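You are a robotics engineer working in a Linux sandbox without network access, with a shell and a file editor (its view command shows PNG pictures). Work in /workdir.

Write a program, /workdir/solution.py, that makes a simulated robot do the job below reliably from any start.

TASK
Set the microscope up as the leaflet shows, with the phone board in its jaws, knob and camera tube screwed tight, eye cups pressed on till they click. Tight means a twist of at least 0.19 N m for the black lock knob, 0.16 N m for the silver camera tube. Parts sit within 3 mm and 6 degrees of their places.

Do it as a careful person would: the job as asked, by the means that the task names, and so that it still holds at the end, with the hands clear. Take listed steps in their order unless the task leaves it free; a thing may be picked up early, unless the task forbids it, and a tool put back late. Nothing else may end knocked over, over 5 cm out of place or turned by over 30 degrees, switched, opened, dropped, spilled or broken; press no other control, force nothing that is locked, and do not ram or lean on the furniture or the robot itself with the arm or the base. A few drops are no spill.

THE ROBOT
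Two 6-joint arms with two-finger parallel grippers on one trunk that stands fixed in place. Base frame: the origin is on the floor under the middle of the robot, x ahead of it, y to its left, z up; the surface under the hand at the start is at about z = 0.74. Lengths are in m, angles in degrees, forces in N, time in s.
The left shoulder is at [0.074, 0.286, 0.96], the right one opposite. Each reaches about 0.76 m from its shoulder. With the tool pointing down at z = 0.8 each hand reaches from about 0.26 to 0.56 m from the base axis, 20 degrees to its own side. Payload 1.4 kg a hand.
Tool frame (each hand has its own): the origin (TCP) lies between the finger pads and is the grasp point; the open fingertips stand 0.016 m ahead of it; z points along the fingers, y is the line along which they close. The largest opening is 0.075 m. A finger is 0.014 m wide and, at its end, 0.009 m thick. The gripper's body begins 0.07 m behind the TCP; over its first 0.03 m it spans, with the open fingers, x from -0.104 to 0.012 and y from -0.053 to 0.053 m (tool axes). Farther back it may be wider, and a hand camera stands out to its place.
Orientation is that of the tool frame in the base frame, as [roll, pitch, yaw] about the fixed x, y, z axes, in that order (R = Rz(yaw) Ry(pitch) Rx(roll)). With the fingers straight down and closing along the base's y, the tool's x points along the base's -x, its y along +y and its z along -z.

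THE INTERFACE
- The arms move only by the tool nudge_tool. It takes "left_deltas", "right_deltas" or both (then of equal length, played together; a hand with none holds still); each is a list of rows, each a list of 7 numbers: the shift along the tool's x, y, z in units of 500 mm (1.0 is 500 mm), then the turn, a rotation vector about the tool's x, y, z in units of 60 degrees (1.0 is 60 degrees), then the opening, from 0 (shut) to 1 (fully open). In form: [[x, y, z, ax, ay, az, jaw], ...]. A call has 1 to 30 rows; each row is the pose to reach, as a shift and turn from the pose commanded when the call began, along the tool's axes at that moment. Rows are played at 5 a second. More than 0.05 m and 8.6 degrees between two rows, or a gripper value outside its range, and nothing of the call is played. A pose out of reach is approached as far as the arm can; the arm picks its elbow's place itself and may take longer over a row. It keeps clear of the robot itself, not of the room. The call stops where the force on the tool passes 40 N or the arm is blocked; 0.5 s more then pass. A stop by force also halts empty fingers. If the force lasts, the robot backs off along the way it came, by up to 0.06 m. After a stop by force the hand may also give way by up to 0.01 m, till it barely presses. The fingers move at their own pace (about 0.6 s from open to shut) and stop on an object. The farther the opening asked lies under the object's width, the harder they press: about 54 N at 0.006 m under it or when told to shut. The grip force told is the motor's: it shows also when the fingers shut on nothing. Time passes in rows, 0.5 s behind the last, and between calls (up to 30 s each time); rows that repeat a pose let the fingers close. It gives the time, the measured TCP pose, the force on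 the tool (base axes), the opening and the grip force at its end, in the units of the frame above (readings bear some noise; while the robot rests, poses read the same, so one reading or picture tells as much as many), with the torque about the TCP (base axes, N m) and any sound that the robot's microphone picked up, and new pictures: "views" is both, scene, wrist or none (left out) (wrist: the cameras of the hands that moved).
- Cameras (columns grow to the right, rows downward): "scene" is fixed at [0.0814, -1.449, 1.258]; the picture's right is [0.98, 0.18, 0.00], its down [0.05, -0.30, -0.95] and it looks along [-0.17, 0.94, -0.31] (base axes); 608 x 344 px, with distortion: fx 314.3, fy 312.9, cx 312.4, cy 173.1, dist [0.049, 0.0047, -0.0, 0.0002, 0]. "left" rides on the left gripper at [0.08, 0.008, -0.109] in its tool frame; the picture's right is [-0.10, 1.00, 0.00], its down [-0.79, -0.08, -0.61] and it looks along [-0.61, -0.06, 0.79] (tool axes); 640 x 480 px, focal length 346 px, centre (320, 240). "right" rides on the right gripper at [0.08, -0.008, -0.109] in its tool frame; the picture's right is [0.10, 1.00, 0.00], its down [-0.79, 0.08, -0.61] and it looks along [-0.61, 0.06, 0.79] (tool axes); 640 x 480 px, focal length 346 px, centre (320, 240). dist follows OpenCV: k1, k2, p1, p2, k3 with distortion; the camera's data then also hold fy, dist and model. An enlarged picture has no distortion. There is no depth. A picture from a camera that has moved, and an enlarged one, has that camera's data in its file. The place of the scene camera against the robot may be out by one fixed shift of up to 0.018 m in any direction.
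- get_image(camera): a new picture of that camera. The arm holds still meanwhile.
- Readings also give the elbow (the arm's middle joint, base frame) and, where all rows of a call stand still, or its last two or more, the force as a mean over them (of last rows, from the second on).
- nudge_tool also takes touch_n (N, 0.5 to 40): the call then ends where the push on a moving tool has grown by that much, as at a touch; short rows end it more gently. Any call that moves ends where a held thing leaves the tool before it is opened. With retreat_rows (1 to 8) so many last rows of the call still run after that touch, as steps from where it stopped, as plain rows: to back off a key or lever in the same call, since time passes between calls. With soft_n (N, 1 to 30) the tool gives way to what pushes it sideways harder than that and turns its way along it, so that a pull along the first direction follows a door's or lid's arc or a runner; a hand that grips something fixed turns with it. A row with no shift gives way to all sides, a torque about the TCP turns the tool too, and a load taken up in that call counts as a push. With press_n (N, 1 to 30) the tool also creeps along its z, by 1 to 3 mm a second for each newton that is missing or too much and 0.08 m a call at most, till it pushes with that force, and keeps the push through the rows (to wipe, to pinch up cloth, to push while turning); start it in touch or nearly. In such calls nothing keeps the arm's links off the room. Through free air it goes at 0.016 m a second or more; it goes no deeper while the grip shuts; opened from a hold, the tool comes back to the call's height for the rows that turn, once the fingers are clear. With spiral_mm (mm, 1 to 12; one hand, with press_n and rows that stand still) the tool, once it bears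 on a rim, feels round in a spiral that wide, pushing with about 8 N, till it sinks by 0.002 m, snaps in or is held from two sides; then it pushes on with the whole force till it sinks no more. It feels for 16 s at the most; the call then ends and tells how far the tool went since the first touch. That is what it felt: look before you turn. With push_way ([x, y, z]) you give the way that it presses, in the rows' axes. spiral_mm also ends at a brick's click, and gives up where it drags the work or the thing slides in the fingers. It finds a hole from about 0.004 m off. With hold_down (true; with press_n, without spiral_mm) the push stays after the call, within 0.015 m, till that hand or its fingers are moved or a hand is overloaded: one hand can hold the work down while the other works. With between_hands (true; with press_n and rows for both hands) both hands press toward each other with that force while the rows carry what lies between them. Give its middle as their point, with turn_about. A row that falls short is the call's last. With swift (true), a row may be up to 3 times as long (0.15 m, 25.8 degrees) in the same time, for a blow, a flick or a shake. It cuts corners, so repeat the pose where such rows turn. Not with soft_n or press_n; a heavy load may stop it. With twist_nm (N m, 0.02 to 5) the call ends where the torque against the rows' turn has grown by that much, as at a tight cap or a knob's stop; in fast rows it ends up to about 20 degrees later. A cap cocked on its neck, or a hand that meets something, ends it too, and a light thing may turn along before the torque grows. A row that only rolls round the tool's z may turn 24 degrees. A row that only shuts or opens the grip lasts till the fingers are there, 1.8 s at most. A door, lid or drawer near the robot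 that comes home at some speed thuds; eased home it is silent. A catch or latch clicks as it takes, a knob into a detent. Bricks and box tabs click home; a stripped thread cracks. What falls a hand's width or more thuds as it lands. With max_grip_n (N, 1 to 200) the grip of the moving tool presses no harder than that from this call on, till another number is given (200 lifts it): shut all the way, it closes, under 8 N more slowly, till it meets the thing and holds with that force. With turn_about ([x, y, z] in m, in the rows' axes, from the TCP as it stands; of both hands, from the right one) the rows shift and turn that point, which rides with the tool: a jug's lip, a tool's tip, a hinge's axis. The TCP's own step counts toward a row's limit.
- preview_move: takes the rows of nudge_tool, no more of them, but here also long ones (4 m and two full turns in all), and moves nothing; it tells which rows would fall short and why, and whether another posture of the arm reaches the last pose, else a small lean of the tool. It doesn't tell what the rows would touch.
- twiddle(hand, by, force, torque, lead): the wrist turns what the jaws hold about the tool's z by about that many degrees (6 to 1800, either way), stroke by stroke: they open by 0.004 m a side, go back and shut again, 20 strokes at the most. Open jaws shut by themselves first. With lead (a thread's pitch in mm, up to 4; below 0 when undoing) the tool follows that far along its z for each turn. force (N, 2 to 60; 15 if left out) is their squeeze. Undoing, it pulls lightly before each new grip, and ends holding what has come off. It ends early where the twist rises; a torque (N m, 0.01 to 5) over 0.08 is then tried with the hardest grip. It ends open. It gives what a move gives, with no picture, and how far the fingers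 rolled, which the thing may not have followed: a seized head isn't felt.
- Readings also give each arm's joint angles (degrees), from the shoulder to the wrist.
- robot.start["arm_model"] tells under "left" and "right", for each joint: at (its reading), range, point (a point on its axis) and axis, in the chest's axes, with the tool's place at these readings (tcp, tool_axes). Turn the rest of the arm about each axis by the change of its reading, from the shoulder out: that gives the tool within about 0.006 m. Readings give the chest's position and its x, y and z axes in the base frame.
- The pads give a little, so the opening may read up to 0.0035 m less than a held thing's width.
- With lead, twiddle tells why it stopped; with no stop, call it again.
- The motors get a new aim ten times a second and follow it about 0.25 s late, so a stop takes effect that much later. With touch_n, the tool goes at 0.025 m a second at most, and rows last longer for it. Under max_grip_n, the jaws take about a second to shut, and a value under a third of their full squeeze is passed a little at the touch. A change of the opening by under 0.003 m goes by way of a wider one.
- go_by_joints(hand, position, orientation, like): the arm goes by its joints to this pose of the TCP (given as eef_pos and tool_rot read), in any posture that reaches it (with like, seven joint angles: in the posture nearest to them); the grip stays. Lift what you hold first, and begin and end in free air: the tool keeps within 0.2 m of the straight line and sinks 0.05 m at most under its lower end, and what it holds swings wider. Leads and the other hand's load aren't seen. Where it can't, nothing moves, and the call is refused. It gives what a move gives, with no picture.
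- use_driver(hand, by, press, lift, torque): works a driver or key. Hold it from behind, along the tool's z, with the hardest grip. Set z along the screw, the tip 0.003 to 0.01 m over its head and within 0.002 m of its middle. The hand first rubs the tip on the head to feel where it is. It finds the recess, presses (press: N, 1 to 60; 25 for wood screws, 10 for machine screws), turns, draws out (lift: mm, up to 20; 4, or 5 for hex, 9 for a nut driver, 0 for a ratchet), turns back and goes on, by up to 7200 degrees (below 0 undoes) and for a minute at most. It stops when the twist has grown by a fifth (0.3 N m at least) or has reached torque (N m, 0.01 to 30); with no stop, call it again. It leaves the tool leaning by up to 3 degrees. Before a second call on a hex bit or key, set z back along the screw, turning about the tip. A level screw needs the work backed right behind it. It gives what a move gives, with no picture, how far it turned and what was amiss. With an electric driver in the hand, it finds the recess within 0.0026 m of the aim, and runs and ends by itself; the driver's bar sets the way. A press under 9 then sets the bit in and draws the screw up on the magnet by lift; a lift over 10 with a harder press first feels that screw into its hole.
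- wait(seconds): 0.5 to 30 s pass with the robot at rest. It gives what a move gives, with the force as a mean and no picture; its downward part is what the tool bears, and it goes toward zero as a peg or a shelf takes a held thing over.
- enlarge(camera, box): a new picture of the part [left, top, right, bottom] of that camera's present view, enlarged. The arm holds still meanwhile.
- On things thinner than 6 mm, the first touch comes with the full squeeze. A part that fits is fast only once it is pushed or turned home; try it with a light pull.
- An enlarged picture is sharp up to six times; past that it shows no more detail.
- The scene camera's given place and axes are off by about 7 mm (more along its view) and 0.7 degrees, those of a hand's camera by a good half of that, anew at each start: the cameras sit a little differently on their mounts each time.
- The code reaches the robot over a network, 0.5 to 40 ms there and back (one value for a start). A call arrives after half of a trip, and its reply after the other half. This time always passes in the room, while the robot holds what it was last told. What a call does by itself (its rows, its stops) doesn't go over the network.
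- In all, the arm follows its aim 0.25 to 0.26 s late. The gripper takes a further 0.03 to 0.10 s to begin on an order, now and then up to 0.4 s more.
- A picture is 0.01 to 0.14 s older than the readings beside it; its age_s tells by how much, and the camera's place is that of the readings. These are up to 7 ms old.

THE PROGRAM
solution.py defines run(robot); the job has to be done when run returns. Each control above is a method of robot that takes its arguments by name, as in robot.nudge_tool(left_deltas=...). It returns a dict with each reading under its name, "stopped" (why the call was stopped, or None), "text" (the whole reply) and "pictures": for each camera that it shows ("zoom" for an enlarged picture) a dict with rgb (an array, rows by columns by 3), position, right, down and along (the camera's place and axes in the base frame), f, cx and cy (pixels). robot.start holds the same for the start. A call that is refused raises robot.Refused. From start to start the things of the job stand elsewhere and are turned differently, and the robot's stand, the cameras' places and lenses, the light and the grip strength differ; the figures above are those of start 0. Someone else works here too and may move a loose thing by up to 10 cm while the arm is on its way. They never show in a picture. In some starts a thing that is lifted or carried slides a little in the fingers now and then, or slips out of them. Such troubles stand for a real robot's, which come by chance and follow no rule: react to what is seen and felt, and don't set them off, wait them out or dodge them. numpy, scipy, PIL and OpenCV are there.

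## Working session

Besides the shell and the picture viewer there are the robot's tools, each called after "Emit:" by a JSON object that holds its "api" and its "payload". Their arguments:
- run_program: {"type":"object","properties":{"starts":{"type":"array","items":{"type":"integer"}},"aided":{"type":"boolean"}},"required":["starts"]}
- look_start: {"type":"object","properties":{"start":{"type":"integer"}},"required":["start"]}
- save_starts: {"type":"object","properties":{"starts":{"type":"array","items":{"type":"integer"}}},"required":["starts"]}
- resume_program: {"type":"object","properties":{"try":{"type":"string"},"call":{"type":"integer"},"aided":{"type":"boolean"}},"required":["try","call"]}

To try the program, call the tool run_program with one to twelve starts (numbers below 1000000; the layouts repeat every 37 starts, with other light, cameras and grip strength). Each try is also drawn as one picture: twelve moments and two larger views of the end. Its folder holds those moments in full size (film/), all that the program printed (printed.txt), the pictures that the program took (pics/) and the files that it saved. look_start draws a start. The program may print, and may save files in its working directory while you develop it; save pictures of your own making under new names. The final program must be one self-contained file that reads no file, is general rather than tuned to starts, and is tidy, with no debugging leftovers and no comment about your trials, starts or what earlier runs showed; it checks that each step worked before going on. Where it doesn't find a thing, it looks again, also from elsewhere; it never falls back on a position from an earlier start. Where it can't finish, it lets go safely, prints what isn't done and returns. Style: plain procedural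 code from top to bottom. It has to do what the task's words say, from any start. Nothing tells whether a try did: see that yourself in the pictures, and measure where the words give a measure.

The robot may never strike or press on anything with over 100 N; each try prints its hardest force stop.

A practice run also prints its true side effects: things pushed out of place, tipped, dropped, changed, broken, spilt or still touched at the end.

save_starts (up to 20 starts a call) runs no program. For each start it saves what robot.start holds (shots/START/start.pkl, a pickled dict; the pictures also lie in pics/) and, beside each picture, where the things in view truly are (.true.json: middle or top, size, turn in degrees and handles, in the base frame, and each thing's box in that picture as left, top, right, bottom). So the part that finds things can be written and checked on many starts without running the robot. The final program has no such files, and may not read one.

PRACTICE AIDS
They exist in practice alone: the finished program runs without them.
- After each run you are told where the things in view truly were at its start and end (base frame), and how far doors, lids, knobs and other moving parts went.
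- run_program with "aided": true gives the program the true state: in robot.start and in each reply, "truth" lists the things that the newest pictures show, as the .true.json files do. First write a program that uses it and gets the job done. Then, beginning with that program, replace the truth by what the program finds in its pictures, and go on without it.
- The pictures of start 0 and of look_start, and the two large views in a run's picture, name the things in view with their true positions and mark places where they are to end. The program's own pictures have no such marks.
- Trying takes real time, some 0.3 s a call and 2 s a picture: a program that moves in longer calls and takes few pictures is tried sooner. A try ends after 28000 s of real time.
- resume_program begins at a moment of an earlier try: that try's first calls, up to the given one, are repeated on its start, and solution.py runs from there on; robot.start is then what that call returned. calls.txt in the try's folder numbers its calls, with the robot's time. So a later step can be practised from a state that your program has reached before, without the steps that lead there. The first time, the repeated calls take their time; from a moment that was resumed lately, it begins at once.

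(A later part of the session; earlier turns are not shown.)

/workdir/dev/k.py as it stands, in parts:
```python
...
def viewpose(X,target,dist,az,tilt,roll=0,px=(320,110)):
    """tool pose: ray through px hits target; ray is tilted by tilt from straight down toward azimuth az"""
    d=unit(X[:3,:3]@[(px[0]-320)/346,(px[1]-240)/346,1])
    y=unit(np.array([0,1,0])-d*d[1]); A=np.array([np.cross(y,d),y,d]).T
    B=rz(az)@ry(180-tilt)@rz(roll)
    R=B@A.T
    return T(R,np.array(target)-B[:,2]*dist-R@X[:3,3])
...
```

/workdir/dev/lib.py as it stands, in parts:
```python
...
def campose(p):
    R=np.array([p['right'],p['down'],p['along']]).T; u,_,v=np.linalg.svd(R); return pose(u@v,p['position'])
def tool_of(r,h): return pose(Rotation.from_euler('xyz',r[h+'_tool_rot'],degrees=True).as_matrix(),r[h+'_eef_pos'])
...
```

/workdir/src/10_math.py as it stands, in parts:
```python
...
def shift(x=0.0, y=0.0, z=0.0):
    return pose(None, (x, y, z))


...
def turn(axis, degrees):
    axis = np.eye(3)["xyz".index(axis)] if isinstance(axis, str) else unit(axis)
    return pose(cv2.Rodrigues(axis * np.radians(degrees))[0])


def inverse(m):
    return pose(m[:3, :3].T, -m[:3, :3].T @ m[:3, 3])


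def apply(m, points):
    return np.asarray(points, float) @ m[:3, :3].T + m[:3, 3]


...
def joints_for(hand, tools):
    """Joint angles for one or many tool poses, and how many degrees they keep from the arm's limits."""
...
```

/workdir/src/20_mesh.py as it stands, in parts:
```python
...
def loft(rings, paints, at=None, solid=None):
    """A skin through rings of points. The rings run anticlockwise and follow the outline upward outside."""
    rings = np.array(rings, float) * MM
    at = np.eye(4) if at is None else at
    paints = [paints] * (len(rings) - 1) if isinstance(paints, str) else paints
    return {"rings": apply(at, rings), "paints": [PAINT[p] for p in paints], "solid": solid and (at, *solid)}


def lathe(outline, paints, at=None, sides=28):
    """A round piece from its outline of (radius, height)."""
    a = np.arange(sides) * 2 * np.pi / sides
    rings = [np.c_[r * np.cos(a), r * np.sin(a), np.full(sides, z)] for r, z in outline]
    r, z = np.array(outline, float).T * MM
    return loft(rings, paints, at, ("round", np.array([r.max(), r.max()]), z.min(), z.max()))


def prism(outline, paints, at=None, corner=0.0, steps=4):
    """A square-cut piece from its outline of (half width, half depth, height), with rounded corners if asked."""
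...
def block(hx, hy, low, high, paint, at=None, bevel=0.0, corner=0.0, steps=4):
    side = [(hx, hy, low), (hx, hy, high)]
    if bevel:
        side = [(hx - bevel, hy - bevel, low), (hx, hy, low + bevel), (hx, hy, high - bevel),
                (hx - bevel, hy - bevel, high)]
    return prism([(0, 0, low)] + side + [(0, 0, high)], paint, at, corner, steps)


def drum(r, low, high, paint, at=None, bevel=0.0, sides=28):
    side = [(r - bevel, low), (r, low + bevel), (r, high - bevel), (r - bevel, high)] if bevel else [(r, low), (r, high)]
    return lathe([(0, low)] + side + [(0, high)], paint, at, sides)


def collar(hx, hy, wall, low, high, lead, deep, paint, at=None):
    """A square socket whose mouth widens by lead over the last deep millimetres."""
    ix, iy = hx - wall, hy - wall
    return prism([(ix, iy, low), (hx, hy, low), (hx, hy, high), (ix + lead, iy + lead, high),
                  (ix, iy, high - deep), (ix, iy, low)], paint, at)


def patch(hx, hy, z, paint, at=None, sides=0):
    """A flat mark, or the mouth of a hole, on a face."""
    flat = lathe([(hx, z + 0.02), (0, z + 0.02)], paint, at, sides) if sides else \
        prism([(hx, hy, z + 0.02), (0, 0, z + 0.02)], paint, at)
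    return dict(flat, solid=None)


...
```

View /workdir/tmp/a.png

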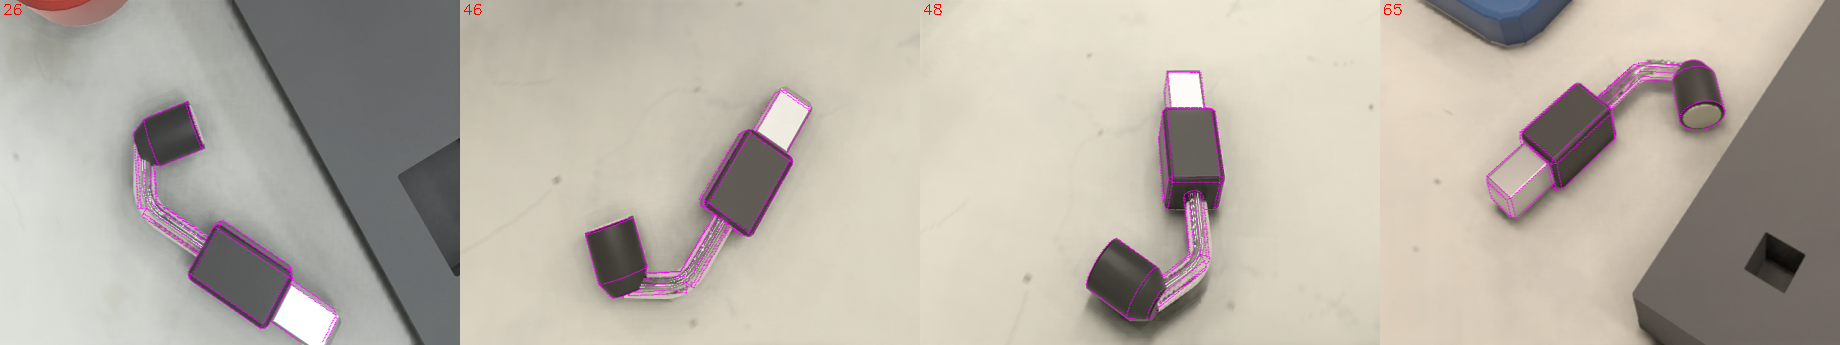

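```bash
cd /workdir
cat > src/30_parts.py <<'EOF'


def extrude(profile, low, high, paint, at):
    """A profile in x and z, drawn out along y."""
    middle = np.mean(profile, 0)
    rings = [[(*middle, -high)] * len(profile), [(*p, -high) for p in profile],
             [(*p, -low) for p in profile], [(*middle, -low)] * len(profile)]
    return loft(rings, paint, at @ turn("x", 90))


def base_pieces():
    pieces = [block(95, 103.5, 0, 20, "blue", bevel=1.8, corner=14),
              collar(23.1, 20.1, 7.7, 20, 66, 2.5, 2.3, "blue", mm(0, 71.5))]
    for s in (1, -1):
        pieces.append(collar(10.6, 10.6, 4.2, 20, 38, 1.9, 2.2, "black", mm(s * 72, 33.5)))
        for t in (1, -1):
            pieces.append(block(1.85, 5, 20, 24.2, "black", mm(s * 57.45, -33.5 + t * 23.6)))
            pieces.append(block(6.85, 1.85, 20, 24.2, "black", mm(s * 52.45, -33.5 + t * 30.45)))
    return pieces


def plate_pieces():
    return [block(55, 28, 0, 10, "white", corner=2.5, steps=2)] + [patch(4.3, 4.3, 10, "hole", mm(x)) for x in (42, -42)]


def jaw_pieces():
    stop = [(18.5, 18), (23, 18), (23, 23.3), (20.9, 23.3), (18.5, 21)]
    return [block(4, 4, 0, 10, "silver", mm(-3), bevel=0.8), block(10, 23, 9.5, 18, "brown"),
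            dict(extrude([(-10, 18), (4, 18), (4, 23.4), (0.5, 27), (-10, 27)], -23, 23, "brown", mm()),
                 solid=block(7, 23, 18, 27, "brown", mm(-3))["solid"]),
            extrude(stop, -10, -4, "brown", turn("z", 90)), extrude(stop, 4, 10, "brown", turn("z", -90))]


def board_pieces():
    return [block(34.5, 18, 0, 1, "green", corner=1.2, steps=1), block(14.8, 17.2, 1, 4, "beige", mm(-7)),
            block(7, 10, 1, 3, "black", mm(19, 4))]


def lamp_pieces():
    head = mm(0, -29.2, 67.2) @ turn("x", 127.5)
    return [block(6, 6, 0, 18, "silver", bevel=1), block(9, 9, 17, 45.2, "black", bevel=1.4, corner=1.41, steps=1),
            drum(3.5, 45, 66.5, "silver", sides=8), drum(3.5, 0, 18, "silver", mm(z=66.5) @ turn("x", 53), sides=8),
            lathe([(0, -19.7), (5, -19.7), (8, -14.7), (8, 0), (0, 0)], "black", head, 20)]


def column_pieces():
    return [prism([(0, 0, 0), (12.7, 9.7, 0), (15, 12, 2.3), (15, 12, 143.8), (12.7, 9.7, 146), (0, 0, 146)], "silver"),
            drum(4, 146, 153, "steel", sides=16)]


def sleeve_pieces():
    return [collar(23, 20, 7.5, 0, 48, 2.4, 2.2, "black")]


def arm_pieces():
    ring = [(27.5, 0), (35, 0), (35, 19.7), (30.5, 19.7), (27.5, 16.7), (27.5, 0)]
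    pieces = [collar(23.1, 20.1, 7.7, 0, 50, 2.5, 2.3, "blue"), lathe(ring, "blue", mm(0, -105), 36),
              block(15, 27, 0, 18.6, "blue", mm(0, -47))]
    for s in (1, -1):
        pieces.append(drum(15.6, 23, 37.2, "black", mm(z=28) @ turn("y", 90 * s), bevel=1, sides=20))
        pieces.append(block(2.6, 5, 18.6, 29.5, "blue", mm(s * 11.2, -58)))
    return pieces


def knob_pieces():
    return [drum(18.3, 0, 19, "black", bevel=1.6)]


def body_pieces():
    head = mm(0, -41.2, 117.7) @ turn("x", 25)
    pieces = [drum(27, 0, 40, "black", bevel=1.5, sides=36),
              block(28, 37, 39, 89, "yellow", mm(0, 3), bevel=4.6, corner=10.3),
              block(8, 8, 44.8, 53, "yellow", mm(0, 44)), block(46, 15.8, -40.7, -23.5, "yellow", head, corner=15.2),
              drum(12.3, 89, 95.5, "yellow", mm(0, 20)), drum(12.3, 95.5, 97.5, "silver", mm(0, 20)),
              patch(9, 9, 97.5, "black", mm(0, 20), sides=24)]
    for s in (1, -1):
        pieces.append(lathe([(12, -23.5), (15.1, -23.5), (15.1, 0), (13.7, 0), (12, -2), (12, -23.5)],
                            ["steel"] * 4 + ["black"], head @ mm(s * 30)))
        pieces.append(patch(4, 22.2, 28, "blue", mm(0, 3.5, 61.1) @ turn("y", 90 * s)))
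    return pieces


def tube_pieces():
    return [lathe([(11.9, 0), (16.9, 0), (16.9, 34), (13.7, 34), (11.9, 31.8), (11.9, 0)], "silver")]


def camera_pieces():
    return [drum(11.5, 0, 21, "silver", bevel=1.5), drum(21, 20, 56, "red", bevel=2.5), patch(14, 14, 56, "black", sides=28)]


def eyepiece_pieces():
    barrel = [(0, 22), (15, 22), (15, 29.3), (15, 32.7), (15, 45.5), (12, 45.5), (12, 50.7), (10.7, 52), (0, 52)]
    return [drum(11.5, 0, 23, "silver", bevel=2), lathe(barrel, ["black"] * 2 + ["white"] + ["black"] * 5)]


def cup_pieces():
    return [lathe([(12.3, 0), (17, 0), (17, 15), (14.8, 15), (12.3, 12.5), (12.3, 0)], "rubber")]
EOF
cat > solution.py <<'EOF'
import sys; sys.path.insert(0,'/workdir/dev')
from lib import *
import k as K
def run(robot):
    st=robot.start; log=[]
    X={h:inverse(tool_of(st,h))@campose(st['pictures'][h]) for h in HANDS}
    b=np.array(st['truth'][0]['centre']); b[2]=.76
    def go(h,M):
        K.go(robot,h,M)
    def snap(h,tag,M,o=1.):
        r=robot.nudge_tool(**{h+'_deltas':[[0,0,0,0,0,0,o]]*2},views='wrist')
        log.append(dict(h=h,tag=tag,M=M,tool=tool_of(r,h),p=r['pictures'][h],w=r[h+'_width'],truth=r['truth'],other=tool_of(r,'left' if h=='right' else 'right')))
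    park={h:shift(.2,.55*SIDE[h],1.1)@turn('z',50*SIDE[h])@turn('y',150) for h in HANDS}
    go('left',park['left'])
    for h in ['right','left']:
        for y,xs in (((-.42,(.25,.44,.63)),(-.12,(.63,.44,.25))) if h=='right' else ((.36,(.25,.44,.63)),(.06,(.63,.44,.25)))):
            for x in xs:
                for tilt in range(0,60,3):
                    M=K.viewpose(X[h],(x,y,.74),.40+tilt*.001,0,tilt,0,(320,105))
                    if joints_for(h,M)[1]>4 and M[0,3]>.17: break
                go(h,M); snap(h,'survey',M)
        az0=np.degrees(np.arctan2(b[1]-.3*SIDE[h],b[0]-.06))
        for daz,t0,roll in ((0,0,-80),(0,0,80),(45,35,0),(-45,35,0),(0,45,0)):
            for tilt in range(t0,70,3):
                M=K.viewpose(X[h],b,.33,az0+daz,tilt,roll,(320,115))
                if joints_for(h,M)[1]>4 and M[2,3]>.95: break
            else: continue
            try: go(h,M); snap(h,'cal',M)
            except robot.Refused: pass
        go(h,park[h])
    if abs(b[0]-.329)<.002:
        for h in HANDS:
            M=shift(.3,.45*SIDE[h],1.15)@turn('z',30*SIDE[h])@turn('y',115); go(h,M)
            for o in (0,.3,.6,1):
                robot.nudge_tool(**{h+'_deltas':[[0,0,0,0,0,0,o]]*3}); snap(h,'fing',M,o)
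                log[-1]['z']=robot.enlarge(camera=h,box=[200,170,440,350])['pictures']['zoom']
        for R in (turn('z',-20)@turn('y',130),turn('z',-20)@turn('y',130)@turn('z',90),turn('z',-20)@turn('y',130)@turn('z',-90),turn('z',-80)@turn('y',100)):
            Ml=shift(.42,.13,1.0)@R
            if joints_for('left',Ml)[1]<0: continue
            go('left',Ml); c=apply(Ml,[-.02,0,-.07])
            for tilt in range(85,40,-5):
                M=K.viewpose(X['right'],c,.38,70,tilt,0,(320,125))
                if joints_for('right',M)[1]>2: break
            go('right',M); snap('right','side',M)
    pickle.dump((log,X,st['truth']),open('log.pkl','wb'))
EOF
cp solution.py dev/survey0.py
```

```text
(no output)
```

Emit:
{"api": "run_program", "payload": {"starts": [0,1,2,3,4,5,7,10,12,13,14,16], "aided": true}}

```text
start 0: the program crashed; ended at 2 s after 1 calls; force stops 0; side effects: none; picture: runs/011_start0/film.png
truly, at the start (base frame, m): microscope base middle [0.422, -0.122, 0.773], turned -92.0 degrees; white stage plate middle [0.222, -0.313, 0.745], turned -73.0 degrees; spot lamp middle [0.511, 0.251, 0.749], turned -88.0 degrees; brown board jaw middle [0.248, -0.186, 0.753], turned 45.0 degrees; spot lamp middle [0.33, 0.323, 0.749], turned 129.0 degrees; green phone board middle [0.334, -0.42, 0.754], turned -118.0 degrees; square column middle [0.181, 0.217, 0.817], turned -151.0 degrees; black spacer sleeve middle [0.46, -0.279, 0.764], turned -47.0 degrees; blue focus arm middle [0.487, -0.45, 0.765], turned -154.0 degrees; binocular body middle [0.359, -0.29, 0.802], turned -90.0 degrees; eyepiece middle [0.498, 0.338, 0.766], turned -73.0 degrees; eyepiece middle [0.283, -0.017, 0.766], turned -175.0 degrees; red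 eyepiece camera middle [0.527, 0.024, 0.768], turned 121.0 degrees; black lock knob middle [0.225, -0.098, 0.749], turned 159.0 degrees; rubber eye cup middle [0.608, 0.078, 0.747], turned 1.0 degrees; rubber eye cup middle [0.556, 0.092, 0.747], turned 7.0 degrees
truly, at the end (base frame, m): microscope base middle [0.422, -0.122, 0.773], turned -92.0 degrees; white stage plate middle [0.222, -0.313, 0.745], turned -73.0 degrees; spot lamp middle [0.511, 0.251, 0.749], turned -88.0 degrees; brown board jaw middle [0.248, -0.186, 0.753], turned 45.0 degrees; spot lamp middle [0.33, 0.323, 0.749], turned 129.0 degrees; green phone board middle [0.334, -0.42, 0.754], turned -118.0 degrees; square column middle [0.181, 0.217, 0.817], turned -151.0 degrees; black spacer sleeve middle [0.46, -0.279, 0.764], turned -47.0 degrees; blue focus arm middle [0.487, -0.45, 0.765], turned -154.0 degrees; binocular body middle [0.359, -0.29, 0.802], turned -90.0 degrees; eyepiece middle [0.498, 0.338, 0.766], turned -73.0 degrees; eyepiece middle [0.283, -0.017, 0.766], turned -175.0 degrees; red eyepiece camera middle [0.527, 0.024, 0.768], turned 121.0 degrees; black lock knob middle [0.225, -0.098, 0.749], turned 159.0 degrees; rubber eye cup middle [0.608, 0.078, 0.747], turned 1.0 degrees; rubber eye cup middle [0.556, 0.092, 0.747], turned 7.0 degrees
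Traceback (most recent call last):
  File "solution.py", line 21, in run
    go(h,M); snap(h,'survey',M)
    ~~^^^^^
  File "solution.py", line 9, in go
    K.go(robot,h,M)
    ~~~~^^^^^^^^^^^
  File "/workdir/dev/k.py", line 52, in go
    return robot.go_by_joints(hand=h,position=M[:3,3].tolist(),orientation=Rot.from_matrix(M[:3,:3]).as_euler('xyz',degrees=True).tolist(),like=np.insert(q,2,0).tolist())
                                                                                                                                                ~~~~~~~~~^^^^^^^
IndexError: index 2 is out of bounds for axis 0 with size 1

start 1: the program crashed; ended at 1 s after 1 calls; force stops 0; side effects: none; picture: runs/011_start1/film.png
truly, at the start (base frame, m): microscope base middle [0.484, -0.18, 0.773], turned -89.0 degrees; white stage plate middle [0.353, -0.365, 0.745], turned -102.0 degrees; brown board jaw middle [0.411, -0.035, 0.753], turned 11.0 degrees; spot lamp middle [0.703, 0.11, 0.749], turned -47.0 degrees; brown board jaw middle [0.496, 0.28, 0.753], turned -38.0 degrees; spot lamp middle [0.581, 0.09, 0.759], turned -88.0 degrees; green phone board middle [0.338, -0.482, 0.754], turned -85.0 degrees; square column middle [0.376, 0.349, 0.817], turned -122.0 degrees; black spacer sleeve middle [0.478, -0.503, 0.764], turned -52.0 degrees; blue focus arm middle [0.625, -0.518, 0.765], turned -66.0 degrees; binocular body middle [0.494, -0.364, 0.802], turned -72.0 degrees; eyepiece middle [0.391, 0.244, 0.766], turned 176.0 degrees; eyepiece middle [0.639, -0.114, 0.766], turned 116.0 degrees; red eyepiece camera middle [0.599, 0.18, 0.768], turned -11.0 degrees; black lock knob middle [0.619, -0.396, 0.749], turned -90.0 degrees; rubber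 eye cup middle [0.67, 0.373, 0.747], turned 56.0 degrees
truly, at the end (base frame, m): microscope base middle [0.484, -0.18, 0.773], turned -89.0 degrees; white stage plate middle [0.353, -0.365, 0.745], turned -102.0 degrees; brown board jaw middle [0.411, -0.035, 0.753], turned 11.0 degrees; spot lamp middle [0.703, 0.11, 0.749], turned -47.0 degrees; brown board jaw middle [0.496, 0.28, 0.753], turned -38.0 degrees; spot lamp middle [0.581, 0.09, 0.759], turned -88.0 degrees; green phone board middle [0.338, -0.482, 0.754], turned -85.0 degrees; square column middle [0.376, 0.349, 0.817], turned -122.0 degrees; black spacer sleeve middle [0.478, -0.503, 0.764], turned -52.0 degrees; blue focus arm middle [0.625, -0.518, 0.765], turned -66.0 degrees; binocular body middle [0.494, -0.364, 0.802], turned -72.0 degrees; eyepiece middle [0.391, 0.244, 0.766], turned 176.0 degrees; eyepiece middle [0.639, -0.114, 0.766], turned 116.0 degrees; red eyepiece camera middle [0.599, 0.18, 0.768], turned -11.0 degrees; black lock knob middle [0.619, -0.396, 0.749], turned -90.0 degrees; rubber eye cup middle [0.67, 0.373, 0.747], turned 56.0 degrees
Traceback (most recent call last):
  File "solution.py", line 21, in run
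    go(h,M); snap(h,'survey',M)
    ~~^^^^^
  File "solution.py", line 9, in go
    K.go(robot,h,M)
    ~~~~^^^^^^^^^^^
  File "/workdir/dev/k.py", line 52, in go
    return robot.go_by_joints(hand=h,position=M[:3,3].tolist(),orientation=Rot.from_matrix(M[:3,:3]).as_euler('xyz',degrees=True).tolist(),like=np.insert(q,2,0).tolist())
                                                                                                                                                ~~~~~~~~~^^^^^^^
IndexError: index 2 is out of bounds for axis 0 with size 1

start 2: the program crashed; ended at 1 s after 1 calls; force stops 0; side effects: none; picture: runs/011_start2/film.png
truly, at the start (base frame, m): microscope base middle [0.329, -0.06, 0.773], turned -89.0 degrees; white stage plate middle [0.253, -0.302, 0.745], turned -82.0 degrees; brown board jaw middle [0.275, 0.428, 0.753], turned -88.0 degrees; spot lamp middle [0.517, 0.141, 0.749], turned 64.0 degrees; brown board jaw middle [0.5, -0.012, 0.753], turned 176.0 degrees; spot lamp middle [0.613, 0.25, 0.749], turned -90.0 degrees; green phone board middle [0.278, -0.457, 0.754], turned -95.0 degrees; square column middle [0.554, 0.327, 0.817], turned -69.0 degrees; black spacer sleeve middle [0.628, -0.408, 0.764], turned 68.0 degrees; blue focus arm middle [0.437, -0.448, 0.765], turned -91.0 degrees; binocular body middle [0.401, -0.315, 0.802], turned 53.0 degrees; eyepiece middle [0.59, 0.019, 0.766], turned 22.0 degrees; eyepiece middle [0.574, -0.096, 0.766], turned 102.0 degrees; red eyepiece camera middle [0.524, 0.048, 0.768], turned -7.0 degrees; black lock knob middle [0.539, -0.233, 0.749], turned 39.0 degrees; rubber eye cup middle [0.495, 0.425, 0.747], turned -98.0 degrees
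truly, at the end (base frame, m): microscope base middle [0.329, -0.06, 0.773], turned -89.0 degrees; white stage plate middle [0.253, -0.302, 0.745], turned -82.0 degrees; brown board jaw middle [0.275, 0.428, 0.753], turned -88.0 degrees; spot lamp middle [0.517, 0.141, 0.749], turned 64.0 degrees; brown board jaw middle [0.5, -0.012, 0.753], turned 176.0 degrees; spot lamp middle [0.613, 0.25, 0.749], turned -90.0 degrees; green phone board middle [0.278, -0.457, 0.754], turned -95.0 degrees; square column middle [0.554, 0.327, 0.817], turned -69.0 degrees; black spacer sleeve middle [0.628, -0.408, 0.764], turned 68.0 degrees; blue focus arm middle [0.437, -0.448, 0.765], turned -91.0 degrees; binocular body middle [0.401, -0.315, 0.802], turned 53.0 degrees; eyepiece middle [0.59, 0.019, 0.766], turned 22.0 degrees; eyepiece middle [0.574, -0.096, 0.766], turned 102.0 degrees; red eyepiece camera middle [0.524, 0.048, 0.768], turned -7.0 degrees; black lock knob middle [0.539, -0.233, 0.749], turned 39.0 degrees; rubber eye cup middle [0.495, 0.425, 0.747], turned -98.0 degrees
Traceback (most recent call last):
  File "solution.py", line 21, in run
    go(h,M); snap(h,'survey',M)
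    ~~^^^^^
  File "solution.py", line 9, in go
    K.go(robot,h,M)
    ~~~~^^^^^^^^^^^
  File "/workdir/dev/k.py", line 52, in go
    return robot.go_by_joints(hand=h,position=M[:3,3].tolist(),orientation=Rot.from_matrix(M[:3,:3]).as_euler('xyz',degrees=True).tolist(),like=np.insert(q,2,0).tolist())
                                                                                                                                                ~~~~~~~~~^^^^^^^
IndexError: index 2 is out of bounds for axis 0 with size 1

start 3: the program crashed; ended at 2 s after 1 calls; force stops 0; side effects: none; picture: runs/011_start3/film.png
truly, at the start (base frame, m): microscope base middle [0.403, -0.05, 0.773], turned -90.0 degrees; white stage plate middle [0.338, -0.223, 0.745], turned -8.0 degrees; brown board jaw middle [0.42, 0.073, 0.753], turned -84.0 degrees; spot lamp middle [0.351, 0.477, 0.749], turned 63.0 degrees; brown board jaw middle [0.552, 0.072, 0.75], turned -175.0 degrees; spot lamp middle [0.287, 0.268, 0.749], turned -122.0 degrees; green phone board middle [0.287, -0.312, 0.754], turned -94.0 degrees; square column middle [0.563, 0.428, 0.817], turned 155.0 degrees; black spacer sleeve middle [0.559, -0.206, 0.764], turned -141.0 degrees; blue focus arm middle [0.483, -0.363, 0.765], turned 45.0 degrees; binocular body middle [0.582, -0.102, 0.802], turned 5.0 degrees; eyepiece middle [0.291, 0.354, 0.766], turned 41.0 degrees; eyepiece middle [0.443, 0.367, 0.766], turned 89.0 degrees; red eyepiece camera middle [0.658, 0.313, 0.768], turned -2.0 degrees; black lock knob middle [0.477, -0.216, 0.749], turned 133.0 degrees; rubber eye cup middle [0.597, 0.22, 0.747], turned 149.0 degrees
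truly, at the end (base frame, m): microscope base middle [0.403, -0.05, 0.773], turned -90.0 degrees; white stage plate middle [0.338, -0.223, 0.745], turned -8.0 degrees; brown board jaw middle [0.42, 0.073, 0.753], turned -84.0 degrees; spot lamp middle [0.351, 0.477, 0.749], turned 63.0 degrees; brown board jaw middle [0.552, 0.072, 0.75], turned -175.0 degrees; spot lamp middle [0.287, 0.268, 0.749], turned -122.0 degrees; green phone board middle [0.287, -0.312, 0.754], turned -94.0 degrees; square column middle [0.563, 0.428, 0.817], turned 155.0 degrees; black spacer sleeve middle [0.559, -0.206, 0.764], turned -141.0 degrees; blue focus arm middle [0.483, -0.363, 0.765], turned 45.0 degrees; binocular body middle [0.582, -0.102, 0.802], turned 5.0 degrees; eyepiece middle [0.291, 0.354, 0.766], turned 41.0 degrees; eyepiece middle [0.443, 0.367, 0.766], turned 89.0 degrees; red eyepiece camera middle [0.658, 0.313, 0.768], turned -2.0 degrees; black lock knob middle [0.477, -0.216, 0.749], turned 133.0 degrees; rubber eye cup middle [0.597, 0.22, 0.747], turned 149.0 degrees
Traceback (most recent call last):
  File "solution.py", line 21, in run
    go(h,M); snap(h,'survey',M)
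    ~~^^^^^
  File "solution.py", line 9, in go
    K.go(robot,h,M)
    ~~~~^^^^^^^^^^^
  File "/workdir/dev/k.py", line 52, in go
    return robot.go_by_joints(hand=h,position=M[:3,3].tolist(),orientation=Rot.from_matrix(M[:3,:3]).as_euler('xyz',degrees=True).tolist(),like=np.insert(q,2,0).tolist())
                                                                                                                                                ~~~~~~~~~^^^^^^^
IndexError: index 2 is out of bounds for axis 0 with size 1

start 4: the program crashed; ended at 2 s after 1 calls; force stops 0; side effects: none; picture: runs/011_start4/film.png
truly, at the start (base frame, m): microscope base middle [0.334, -0.116, 0.773], turned 91.0 degrees; white stage plate middle [0.271, -0.326, 0.745], turned -93.0 degrees; spot lamp middle [0.5, 0.026, 0.749], turned -62.0 degrees; brown board jaw middle [0.516, 0.132, 0.753], turned 19.0 degrees; spot lamp middle [0.579, -0.042, 0.749], turned 23.0 degrees; green phone board middle [0.321, -0.472, 0.754], turned -116.0 degrees; square column middle [0.63, 0.179, 0.817], turned 116.0 degrees; black spacer sleeve middle [0.584, -0.232, 0.764], turned 118.0 degrees; blue focus arm middle [0.544, -0.469, 0.765], turned -73.0 degrees; binocular body middle [0.446, -0.301, 0.802], turned -90.0 degrees; eyepiece middle [0.295, 0.341, 0.766], turned -150.0 degrees; eyepiece middle [0.378, 0.309, 0.766], turned 15.0 degrees; red eyepiece camera middle [0.508, -0.096, 0.768], turned -167.0 degrees; black lock knob middle [0.356, -0.39, 0.749], turned -17.0 degrees; rubber eye cup middle [0.281, 0.4, 0.747], turned 10.0 degrees; silver camera tube middle [0.442, 0.407, 0.757], turned -134.0 degrees
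truly, at the end (base frame, m): microscope base middle [0.334, -0.116, 0.773], turned 91.0 degrees; white stage plate middle [0.271, -0.326, 0.745], turned -93.0 degrees; spot lamp middle [0.5, 0.026, 0.749], turned -62.0 degrees; brown board jaw middle [0.516, 0.132, 0.753], turned 19.0 degrees; spot lamp middle [0.579, -0.042, 0.749], turned 23.0 degrees; green phone board middle [0.321, -0.472, 0.754], turned -116.0 degrees; square column middle [0.63, 0.179, 0.817], turned 116.0 degrees; black spacer sleeve middle [0.584, -0.232, 0.764], turned 118.0 degrees; blue focus arm middle [0.544, -0.469, 0.765], turned -73.0 degrees; binocular body middle [0.446, -0.301, 0.802], turned -90.0 degrees; eyepiece middle [0.295, 0.341, 0.766], turned -150.0 degrees; eyepiece middle [0.378, 0.309, 0.766], turned 15.0 degrees; red eyepiece camera middle [0.508, -0.096, 0.768], turned -167.0 degrees; black lock knob middle [0.356, -0.39, 0.749], turned -17.0 degrees; rubber eye cup middle [0.281, 0.4, 0.747], turned 10.0 degrees; silver camera tube middle [0.442, 0.407, 0.757], turned -134.0 degrees
Traceback (most recent call last):
  File "solution.py", line 21, in run
    go(h,M); snap(h,'survey',M)
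    ~~^^^^^
  File "solution.py", line 9, in go
    K.go(robot,h,M)
    ~~~~^^^^^^^^^^^
  File "/workdir/dev/k.py", line 52, in go
    return robot.go_by_joints(hand=h,position=M[:3,3].tolist(),orientation=Rot.from_matrix(M[:3,:3]).as_euler('xyz',degrees=True).tolist(),like=np.insert(q,2,0).tolist())
                                                                                                                                                ~~~~~~~~~^^^^^^^
IndexError: index 2 is out of bounds for axis 0 with size 1

start 5: the program crashed; ended at 1 s after 1 calls; force stops 0; side effects: none; picture: runs/011_start5/film.png
truly, at the start (base frame, m): microscope base middle [0.409, -0.129, 0.773], turned 178.0 degrees; white stage plate middle [0.315, -0.322, 0.745], turned -84.0 degrees; brown board jaw middle [0.341, 0.375, 0.753], turned -12.0 degrees; spot lamp middle [0.617, 0.206, 0.749], turned -136.0 degrees; brown board jaw middle [0.561, 0.122, 0.75], turned -117.0 degrees; spot lamp middle [0.558, 0.051, 0.749], turned 72.0 degrees; green phone board middle [0.283, -0.471, 0.754], turned -89.0 degrees; square column middle [0.418, 0.379, 0.817], turned -64.0 degrees; black spacer sleeve middle [0.475, -0.439, 0.764], turned -13.0 degrees; blue focus arm middle [0.68, -0.495, 0.765], turned 80.0 degrees; binocular body middle [0.459, -0.336, 0.802], turned -95.0 degrees; eyepiece middle [0.42, 0.2, 0.771], turned -90.0 degrees; eyepiece middle [0.579, -0.085, 0.766], turned 5.0 degrees; red eyepiece camera middle [0.589, -0.016, 0.768], turned 165.0 degrees; black lock knob middle [0.573, -0.251, 0.749], turned 98.0 degrees; silver camera tube middle [0.368, 0.276, 0.757], turned 149.0 degrees
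truly, at the end (base frame, m): microscope base middle [0.409, -0.129, 0.773], turned 178.0 degrees; white stage plate middle [0.315, -0.322, 0.745], turned -84.0 degrees; brown board jaw middle [0.341, 0.375, 0.753], turned -12.0 degrees; spot lamp middle [0.617, 0.206, 0.749], turned -136.0 degrees; brown board jaw middle [0.561, 0.122, 0.75], turned -117.0 degrees; spot lamp middle [0.558, 0.051, 0.749], turned 72.0 degrees; green phone board middle [0.283, -0.471, 0.754], turned -89.0 degrees; square column middle [0.418, 0.379, 0.817], turned -64.0 degrees; black spacer sleeve middle [0.475, -0.439, 0.764], turned -13.0 degrees; blue focus arm middle [0.68, -0.495, 0.765], turned 80.0 degrees; binocular body middle [0.459, -0.336, 0.802], turned -95.0 degrees; eyepiece middle [0.42, 0.2, 0.771], turned -90.0 degrees; eyepiece middle [0.579, -0.085, 0.766], turned 5.0 degrees; red eyepiece camera middle [0.589, -0.016, 0.768], turned 165.0 degrees; black lock knob middle [0.573, -0.251, 0.749], turned 98.0 degrees; silver camera tube middle [0.368, 0.276, 0.757], turned 149.0 degrees
Traceback (most recent call last):
  File "solution.py", line 21, in run
    go(h,M); snap(h,'survey',M)
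    ~~^^^^^
  File "solution.py", line 9, in go
    K.go(robot,h,M)
    ~~~~^^^^^^^^^^^
  File "/workdir/dev/k.py", line 52, in go
    return robot.go_by_joints(hand=h,position=M[:3,3].tolist(),orientation=Rot.from_matrix(M[:3,:3]).as_euler('xyz',degrees=True).tolist(),like=np.insert(q,2,0).tolist())
                                                                                                                                                ~~~~~~~~~^^^^^^^
IndexError: index 2 is out of bounds for axis 0 with size 1

start 7: the program crashed; ended at 2 s after 1 calls; force stops 0; side effects: none; picture: runs/011_start7/film.png
truly, at the start (base frame, m): microscope base middle [0.454, -0.15, 0.773], turned -90.0 degrees; white stage plate middle [0.397, -0.328, 0.745], turned -70.0 degrees; brown board jaw middle [0.364, 0.261, 0.753], turned 15.0 degrees; spot lamp middle [0.433, 0.277, 0.749], turned 110.0 degrees; brown board jaw middle [0.538, 0.34, 0.753], turned -162.0 degrees; spot lamp middle [0.369, -0.022, 0.749], turned -10.0 degrees; green phone board middle [0.412, -0.485, 0.754], turned -68.0 degrees; square column middle [0.623, 0.055, 0.817], turned 134.0 degrees; blue focus arm middle [0.555, -0.512, 0.765], turned 49.0 degrees; binocular body middle [0.529, -0.35, 0.802], turned -166.0 degrees; eyepiece middle [0.335, 0.099, 0.766], turned 137.0 degrees; eyepiece middle [0.471, 0.339, 0.766], turned 30.0 degrees; red eyepiece camera middle [0.63, 0.216, 0.768], turned 45.0 degrees; black lock knob middle [0.423, -0.582, 0.749], turned 108.0 degrees; rubber eye cup middle [0.388, 0.395, 0.747], turned -91.0 degrees; silver camera tube middle [0.655, 0.125, 0.757], turned 28.0 degrees
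truly, at the end (base frame, m): microscope base middle [0.454, -0.15, 0.773], turned -90.0 degrees; white stage plate middle [0.397, -0.328, 0.745], turned -70.0 degrees; brown board jaw middle [0.364, 0.261, 0.753], turned 15.0 degrees; spot lamp middle [0.433, 0.277, 0.749], turned 110.0 degrees; brown board jaw middle [0.538, 0.34, 0.753], turned -162.0 degrees; spot lamp middle [0.369, -0.022, 0.749], turned -10.0 degrees; green phone board middle [0.412, -0.485, 0.754], turned -68.0 degrees; square column middle [0.623, 0.055, 0.817], turned 134.0 degrees; blue focus arm middle [0.555, -0.512, 0.765], turned 49.0 degrees; binocular body middle [0.529, -0.35, 0.802], turned -166.0 degrees; eyepiece middle [0.335, 0.099, 0.766], turned 137.0 degrees; eyepiece middle [0.471, 0.339, 0.766], turned 30.0 degrees; red eyepiece camera middle [0.63, 0.216, 0.768], turned 45.0 degrees; black lock knob middle [0.423, -0.582, 0.749], turned 108.0 degrees; rubber eye cup middle [0.388, 0.395, 0.747], turned -91.0 degrees; silver camera tube middle [0.655, 0.125, 0.757], turned 28.0 degrees
Traceback (most recent call last):
  File "solution.py", line 21, in run
    go(h,M); snap(h,'survey',M)
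    ~~^^^^^
  File "solution.py", line 9, in go
    K.go(robot,h,M)
    ~~~~^^^^^^^^^^^
  File "/workdir/dev/k.py", line 52, in go
    return robot.go_by_joints(hand=h,position=M[:3,3].tolist(),orientation=Rot.from_matrix(M[:3,:3]).as_euler('xyz',degrees=True).tolist(),like=np.insert(q,2,0).tolist())
                                                                                                                                                ~~~~~~~~~^^^^^^^
IndexError: index 2 is out of bounds for axis 0 with size 1

start 10: the program crashed; ended at 2 s after 1 calls; force stops 0; side effects: none; picture: runs/011_start10/film.png
truly, at the start (base frame, m): microscope base middle [0.346, -0.11, 0.773], turned -87.0 degrees; white stage plate middle [0.257, -0.305, 0.745], turned -112.0 degrees; brown board jaw middle [0.465, 0.358, 0.75], turned -144.0 degrees; brown board jaw middle [0.265, 0.026, 0.75], turned -121.0 degrees; spot lamp middle [0.534, -0.048, 0.749], turned -144.0 degrees; green phone board middle [0.258, -0.481, 0.754], turned -85.0 degrees; square column middle [0.53, 0.293, 0.817], turned 40.0 degrees; black spacer sleeve middle [0.499, -0.146, 0.764], turned -70.0 degrees; blue focus arm middle [0.413, -0.465, 0.765], turned -88.0 degrees; binocular body middle [0.391, -0.334, 0.802], turned 114.0 degrees; eyepiece middle [0.537, 0.187, 0.766], turned -14.0 degrees; eyepiece middle [0.371, 0.028, 0.766], turned 98.0 degrees; red eyepiece camera middle [0.529, 0.073, 0.768], turned -154.0 degrees; black lock knob middle [0.601, -0.462, 0.749], turned -44.0 degrees; rubber eye cup middle [0.428, 0.353, 0.747], turned -118.0 degrees; rubber eye cup middle [0.317, 0.416, 0.747], turned -62.0 degrees
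truly, at the end (base frame, m): microscope base middle [0.346, -0.11, 0.773], turned -87.0 degrees; white stage plate middle [0.257, -0.305, 0.745], turned -112.0 degrees; brown board jaw middle [0.465, 0.358, 0.75], turned -144.0 degrees; brown board jaw middle [0.265, 0.026, 0.75], turned -121.0 degrees; spot lamp middle [0.534, -0.048, 0.749], turned -144.0 degrees; green phone board middle [0.258, -0.481, 0.754], turned -85.0 degrees; square column middle [0.53, 0.293, 0.817], turned 40.0 degrees; black spacer sleeve middle [0.499, -0.146, 0.764], turned -70.0 degrees; blue focus arm middle [0.413, -0.465, 0.765], turned -88.0 degrees; binocular body middle [0.391, -0.334, 0.802], turned 114.0 degrees; eyepiece middle [0.537, 0.187, 0.766], turned -14.0 degrees; eyepiece middle [0.371, 0.028, 0.766], turned 98.0 degrees; red eyepiece camera middle [0.529, 0.073, 0.768], turned -154.0 degrees; black lock knob middle [0.601, -0.462, 0.749], turned -44.0 degrees; rubber eye cup middle [0.428, 0.353, 0.747], turned -118.0 degrees; rubber eye cup middle [0.317, 0.416, 0.747], turned -62.0 degrees
Traceback (most recent call last):
  File "solution.py", line 21, in run
    go(h,M); snap(h,'survey',M)
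    ~~^^^^^
  File "solution.py", line 9, in go
    K.go(robot,h,M)
    ~~~~^^^^^^^^^^^
  File "/workdir/dev/k.py", line 52, in go
    return robot.go_by_joints(hand=h,position=M[:3,3].tolist(),orientation=Rot.from_matrix(M[:3,:3]).as_euler('xyz',degrees=True).tolist(),like=np.insert(q,2,0).tolist())
                                                                                                                                                ~~~~~~~~~^^^^^^^
IndexError: index 2 is out of bounds for axis 0 with size 1

start 12: the program crashed; ended at 2 s after 1 calls; force stops 0; side effects: none; picture: runs/011_start12/film.png
truly, at the start (base frame, m): microscope base middle [0.521, -0.024, 0.773], turned 11.0 degrees; white stage plate middle [0.303, -0.203, 0.745], turned -98.0 degrees; brown board jaw middle [0.409, 0.391, 0.759], turned 102.0 degrees; spot lamp middle [0.579, 0.289, 0.749], turned 36.0 degrees; brown board jaw middle [0.585, 0.188, 0.753], turned 33.0 degrees; spot lamp middle [0.611, 0.417, 0.749], turned 0.0 degrees; green phone board middle [0.31, -0.396, 0.754], turned -64.0 degrees; square column middle [0.674, 0.3, 0.817], turned 122.0 degrees; black spacer sleeve middle [0.546, -0.26, 0.764], turned -29.0 degrees; blue focus arm middle [0.483, -0.45, 0.765], turned -82.0 degrees; binocular body middle [0.427, -0.247, 0.802], turned -47.0 degrees; eyepiece middle [0.32, 0.428, 0.766], turned -35.0 degrees; eyepiece middle [0.334, -0.033, 0.766], turned 149.0 degrees; red eyepiece camera middle [0.414, 0.229, 0.773], turned -88.0 degrees; black lock knob middle [0.636, -0.297, 0.749], turned 104.0 degrees; rubber eye cup middle [0.413, 0.394, 0.747], turned -65.0 degrees
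truly, at the end (base frame, m): microscope base middle [0.521, -0.024, 0.773], turned 11.0 degrees; white stage plate middle [0.303, -0.203, 0.745], turned -98.0 degrees; brown board jaw middle [0.409, 0.391, 0.759], turned 102.0 degrees; spot lamp middle [0.579, 0.289, 0.749], turned 36.0 degrees; brown board jaw middle [0.585, 0.188, 0.753], turned 33.0 degrees; spot lamp middle [0.611, 0.417, 0.749], turned 0.0 degrees; green phone board middle [0.31, -0.396, 0.754], turned -64.0 degrees; square column middle [0.674, 0.3, 0.817], turned 122.0 degrees; black spacer sleeve middle [0.546, -0.26, 0.764], turned -29.0 degrees; blue focus arm middle [0.483, -0.45, 0.765], turned -82.0 degrees; binocular body middle [0.427, -0.247, 0.802], turned -47.0 degrees; eyepiece middle [0.32, 0.428, 0.766], turned -35.0 degrees; eyepiece middle [0.334, -0.033, 0.766], turned 149.0 degrees; red eyepiece camera middle [0.414, 0.229, 0.773], turned -88.0 degrees; black lock knob middle [0.636, -0.297, 0.749], turned 104.0 degrees; rubber eye cup middle [0.413, 0.394, 0.747], turned -65.0 degrees
Traceback (most recent call last):
  File "solution.py", line 21, in run
    go(h,M); snap(h,'survey',M)
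    ~~^^^^^
  File "solution.py", line 9, in go
    K.go(robot,h,M)
    ~~~~^^^^^^^^^^^
  File "/workdir/dev/k.py", line 52, in go
    return robot.go_by_joints(hand=h,position=M[:3,3].tolist(),orientation=Rot.from_matrix(M[:3,:3]).as_euler('xyz',degrees=True).tolist(),like=np.insert(q,2,0).tolist())
                                                                                                                                                ~~~~~~~~~^^^^^^^
IndexError: index 2 is out of bounds for axis 0 with size 1

start 13: the program crashed; ended at 2 s after 1 calls; force stops 0; side effects: none; picture: runs/011_start13/film.png
truly, at the start (base frame, m): microscope base middle [0.277, -0.158, 0.773], turned -94.0 degrees; white stage plate middle [0.248, -0.347, 0.745], turned -76.0 degrees; brown board jaw middle [0.309, 0.251, 0.755], turned 167.0 degrees; spot lamp middle [0.209, -0.028, 0.749], turned -85.0 degrees; brown board jaw middle [0.265, 0.331, 0.753], turned 67.0 degrees; spot lamp middle [0.486, 0.112, 0.749], turned 64.0 degrees; green phone board middle [0.283, -0.549, 0.754], turned -121.0 degrees; square column middle [0.459, -0.022, 0.817], turned -87.0 degrees; black spacer sleeve middle [0.499, -0.095, 0.764], turned -136.0 degrees; blue focus arm middle [0.477, -0.474, 0.765], turned -84.0 degrees; binocular body middle [0.479, -0.344, 0.802], turned 53.0 degrees; eyepiece middle [0.519, 0.272, 0.766], turned 122.0 degrees; eyepiece middle [0.433, -0.131, 0.766], turned -100.0 degrees; red eyepiece camera middle [0.222, 0.272, 0.768], turned -13.0 degrees; black lock knob middle [0.355, -0.309, 0.749], turned -69.0 degrees; rubber eye cup middle [0.351, 0.391, 0.747], turned -17.0 degrees
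truly, at the end (base frame, m): microscope base middle [0.277, -0.158, 0.773], turned -94.0 degrees; white stage plate middle [0.248, -0.347, 0.745], turned -76.0 degrees; brown board jaw middle [0.309, 0.251, 0.755], turned 167.0 degrees; spot lamp middle [0.209, -0.028, 0.749], turned -85.0 degrees; brown board jaw middle [0.265, 0.331, 0.753], turned 67.0 degrees; spot lamp middle [0.486, 0.112, 0.749], turned 64.0 degrees; green phone board middle [0.283, -0.549, 0.754], turned -121.0 degrees; square column middle [0.459, -0.022, 0.817], turned -87.0 degrees; black spacer sleeve middle [0.499, -0.095, 0.764], turned -136.0 degrees; blue focus arm middle [0.477, -0.474, 0.765], turned -84.0 degrees; binocular body middle [0.479, -0.344, 0.802], turned 53.0 degrees; eyepiece middle [0.519, 0.272, 0.766], turned 122.0 degrees; eyepiece middle [0.433, -0.131, 0.766], turned -100.0 degrees; red eyepiece camera middle [0.222, 0.272, 0.768], turned -13.0 degrees; black lock knob middle [0.355, -0.309, 0.749], turned -69.0 degrees; rubber eye cup middle [0.351, 0.391, 0.747], turned -17.0 degrees
Traceback (most recent call last):
  File "solution.py", line 21, in run
    go(h,M); snap(h,'survey',M)
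    ~~^^^^^
  File "solution.py", line 9, in go
    K.go(robot,h,M)
    ~~~~^^^^^^^^^^^
  File "/workdir/dev/k.py", line 52, in go
    return robot.go_by_joints(hand=h,position=M[:3,3].tolist(),orientation=Rot.from_matrix(M[:3,:3]).as_euler('xyz',degrees=True).tolist(),like=np.insert(q,2,0).tolist())
                                                                                                                                                ~~~~~~~~~^^^^^^^
IndexError: index 2 is out of bounds for axis 0 with size 1

start 14: the program crashed; ended at 2 s after 1 calls; force stops 0; side effects: none; picture: runs/011_start14/film.png
truly, at the start (base frame, m): microscope base middle [0.415, -0.187, 0.773], turned -121.0 degrees; white stage plate middle [0.258, -0.428, 0.745], turned -82.0 degrees; brown board jaw middle [0.223, 0.089, 0.75], turned -60.0 degrees; spot lamp middle [0.534, 0.229, 0.749], turned 177.0 degrees; brown board jaw middle [0.228, -0.005, 0.75], turned -149.0 degrees; spot lamp middle [0.6, -0.198, 0.749], turned -150.0 degrees; green phone board middle [0.265, -0.552, 0.754], turned -66.0 degrees; square column middle [0.455, 0.07, 0.822], turned -90.0 degrees; black spacer sleeve middle [0.565, -0.376, 0.764], turned 5.0 degrees; blue focus arm middle [0.508, -0.566, 0.765], turned 44.0 degrees; binocular body middle [0.381, -0.402, 0.802], turned -2.0 degrees; eyepiece middle [0.429, 0.209, 0.766], turned 109.0 degrees; eyepiece middle [0.608, 0.053, 0.766], turned 37.0 degrees; red eyepiece camera middle [0.37, 0.07, 0.773], turned -90.0 degrees; black lock knob middle [0.386, -0.511, 0.749], turned -98.0 degrees; rubber eye cup middle [0.361, 0.225, 0.747], turned -170.0 degrees
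truly, at the end (base frame, m): microscope base middle [0.415, -0.187, 0.773], turned -121.0 degrees; white stage plate middle [0.258, -0.428, 0.745], turned -82.0 degrees; brown board jaw middle [0.223, 0.089, 0.75], turned -60.0 degrees; spot lamp middle [0.534, 0.229, 0.749], turned 177.0 degrees; brown board jaw middle [0.228, -0.005, 0.75], turned -149.0 degrees; spot lamp middle [0.6, -0.198, 0.749], turned -150.0 degrees; green phone board middle [0.265, -0.552, 0.754], turned -66.0 degrees; square column middle [0.455, 0.07, 0.822], turned -90.0 degrees; black spacer sleeve middle [0.565, -0.376, 0.764], turned 5.0 degrees; blue focus arm middle [0.508, -0.566, 0.765], turned 44.0 degrees; binocular body middle [0.381, -0.402, 0.802], turned -2.0 degrees; eyepiece middle [0.429, 0.209, 0.766], turned 109.0 degrees; eyepiece middle [0.608, 0.053, 0.766], turned 37.0 degrees; red eyepiece camera middle [0.37, 0.07, 0.773], turned -90.0 degrees; black lock knob middle [0.386, -0.511, 0.749], turned -98.0 degrees; rubber eye cup middle [0.361, 0.225, 0.747], turned -170.0 degrees
Traceback (most recent call last):
  File "solution.py", line 21, in run
    go(h,M); snap(h,'survey',M)
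    ~~^^^^^
  File "solution.py", line 9, in go
    K.go(robot,h,M)
    ~~~~^^^^^^^^^^^
  File "/workdir/dev/k.py", line 52, in go
    return robot.go_by_joints(hand=h,position=M[:3,3].tolist(),orientation=Rot.from_matrix(M[:3,:3]).as_euler('xyz',degrees=True).tolist(),like=np.insert(q,2,0).tolist())
                                                                                                                                                ~~~~~~~~~^^^^^^^
IndexError: index 2 is out of bounds for axis 0 with size 1

start 16: the program crashed; ended at 1 s after 1 calls; force stops 0; side effects: none; picture: runs/011_start16/film.png
truly, at the start (base frame, m): microscope base middle [0.398, -0.129, 0.773], turned 82.0 degrees; white stage plate middle [0.247, -0.326, 0.745], turned -45.0 degrees; brown board jaw middle [0.377, 0.43, 0.753], turned 166.0 degrees; spot lamp middle [0.422, 0.409, 0.749], turned 93.0 degrees; brown board jaw middle [0.311, 0.199, 0.765], turned 21.0 degrees; green phone board middle [0.228, -0.531, 0.754], turned -73.0 degrees; square column middle [0.474, 0.098, 0.817], turned 63.0 degrees; black spacer sleeve middle [0.487, -0.375, 0.764], turned 83.0 degrees; blue focus arm middle [0.609, -0.48, 0.765], turned 83.0 degrees; binocular body middle [0.384, -0.397, 0.802], turned 4.0 degrees; eyepiece middle [0.529, 0.084, 0.766], turned 66.0 degrees; eyepiece middle [0.385, -0.306, 0.766], turned -162.0 degrees; black lock knob middle [0.448, -0.289, 0.749], turned 73.0 degrees; rubber eye cup middle [0.49, 0.153, 0.747], turned 78.0 degrees; rubber eye cup middle [0.349, 0.324, 0.747], turned -2.0 degrees; silver camera tube middle [0.29, 0.332, 0.757], turned -115.0 degrees
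truly, at the end (base frame, m): microscope base middle [0.398, -0.129, 0.773], turned 82.0 degrees; white stage plate middle [0.247, -0.326, 0.745], turned -45.0 degrees; brown board jaw middle [0.377, 0.43, 0.753], turned 166.0 degrees; spot lamp middle [0.422, 0.409, 0.749], turned 93.0 degrees; brown board jaw middle [0.311, 0.199, 0.765], turned 21.0 degrees; green phone board middle [0.228, -0.531, 0.754], turned -73.0 degrees; square column middle [0.474, 0.098, 0.817], turned 63.0 degrees; black spacer sleeve middle [0.487, -0.375, 0.764], turned 83.0 degrees; blue focus arm middle [0.609, -0.48, 0.765], turned 83.0 degrees; binocular body middle [0.384, -0.397, 0.802], turned 4.0 degrees; eyepiece middle [0.529, 0.084, 0.766], turned 66.0 degrees; eyepiece middle [0.385, -0.306, 0.766], turned -162.0 degrees; black lock knob middle [0.448, -0.289, 0.749], turned 73.0 degrees; rubber eye cup middle [0.49, 0.153, 0.747], turned 78.0 degrees; rubber eye cup middle [0.349, 0.324, 0.747], turned -2.0 degrees; silver camera tube middle [0.29, 0.332, 0.757], turned -115.0 degrees
Traceback (most recent call last):
  File "solution.py", line 21, in run
    go(h,M); snap(h,'survey',M)
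    ~~^^^^^
  File "solution.py", line 9, in go
    K.go(robot,h,M)
    ~~~~^^^^^^^^^^^
  File "/workdir/dev/k.py", line 52, in go
    return robot.go_by_joints(hand=h,position=M[:3,3].tolist(),orientation=Rot.from_matrix(M[:3,:3]).as_euler('xyz',degrees=True).tolist(),like=np.insert(q,2,0).tolist())
                                                                                                                                                ~~~~~~~~~^^^^^^^
IndexError: index 2 is out of bounds for axis 0 with size 1
```

```bash
cd /workdir; ls -la --time-style=full-iso runs/011*/log.pkl runs/011*/solution.py | awk '{print $7,$9}' | sed 's/\.[0-9]* runs/ /' | paste - -; df -h /workdir | tail -1
```

```text
08:22:19 /011_start0/solution.py	08:21:03 /011_start1/solution.py
08:22:09 /011_start10/solution.py	08:21:23 /011_start12/solution.py
08:21:02 /011_start13/solution.py	08:21:02 /011_start14/solution.py
08:21:47 /011_start16/solution.py	08:21:01 /011_start2/solution.py
08:21:47 /011_start3/solution.py	08:21:48 /011_start4/solution.py
08:21:23 /011_start5/solution.py	08:21:23 /011_start7/solution.py
/dev/vda        252G  1.9G   80G   3% /ls: cannot access 'runs/011*/log.pkl': No such file or directory
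```

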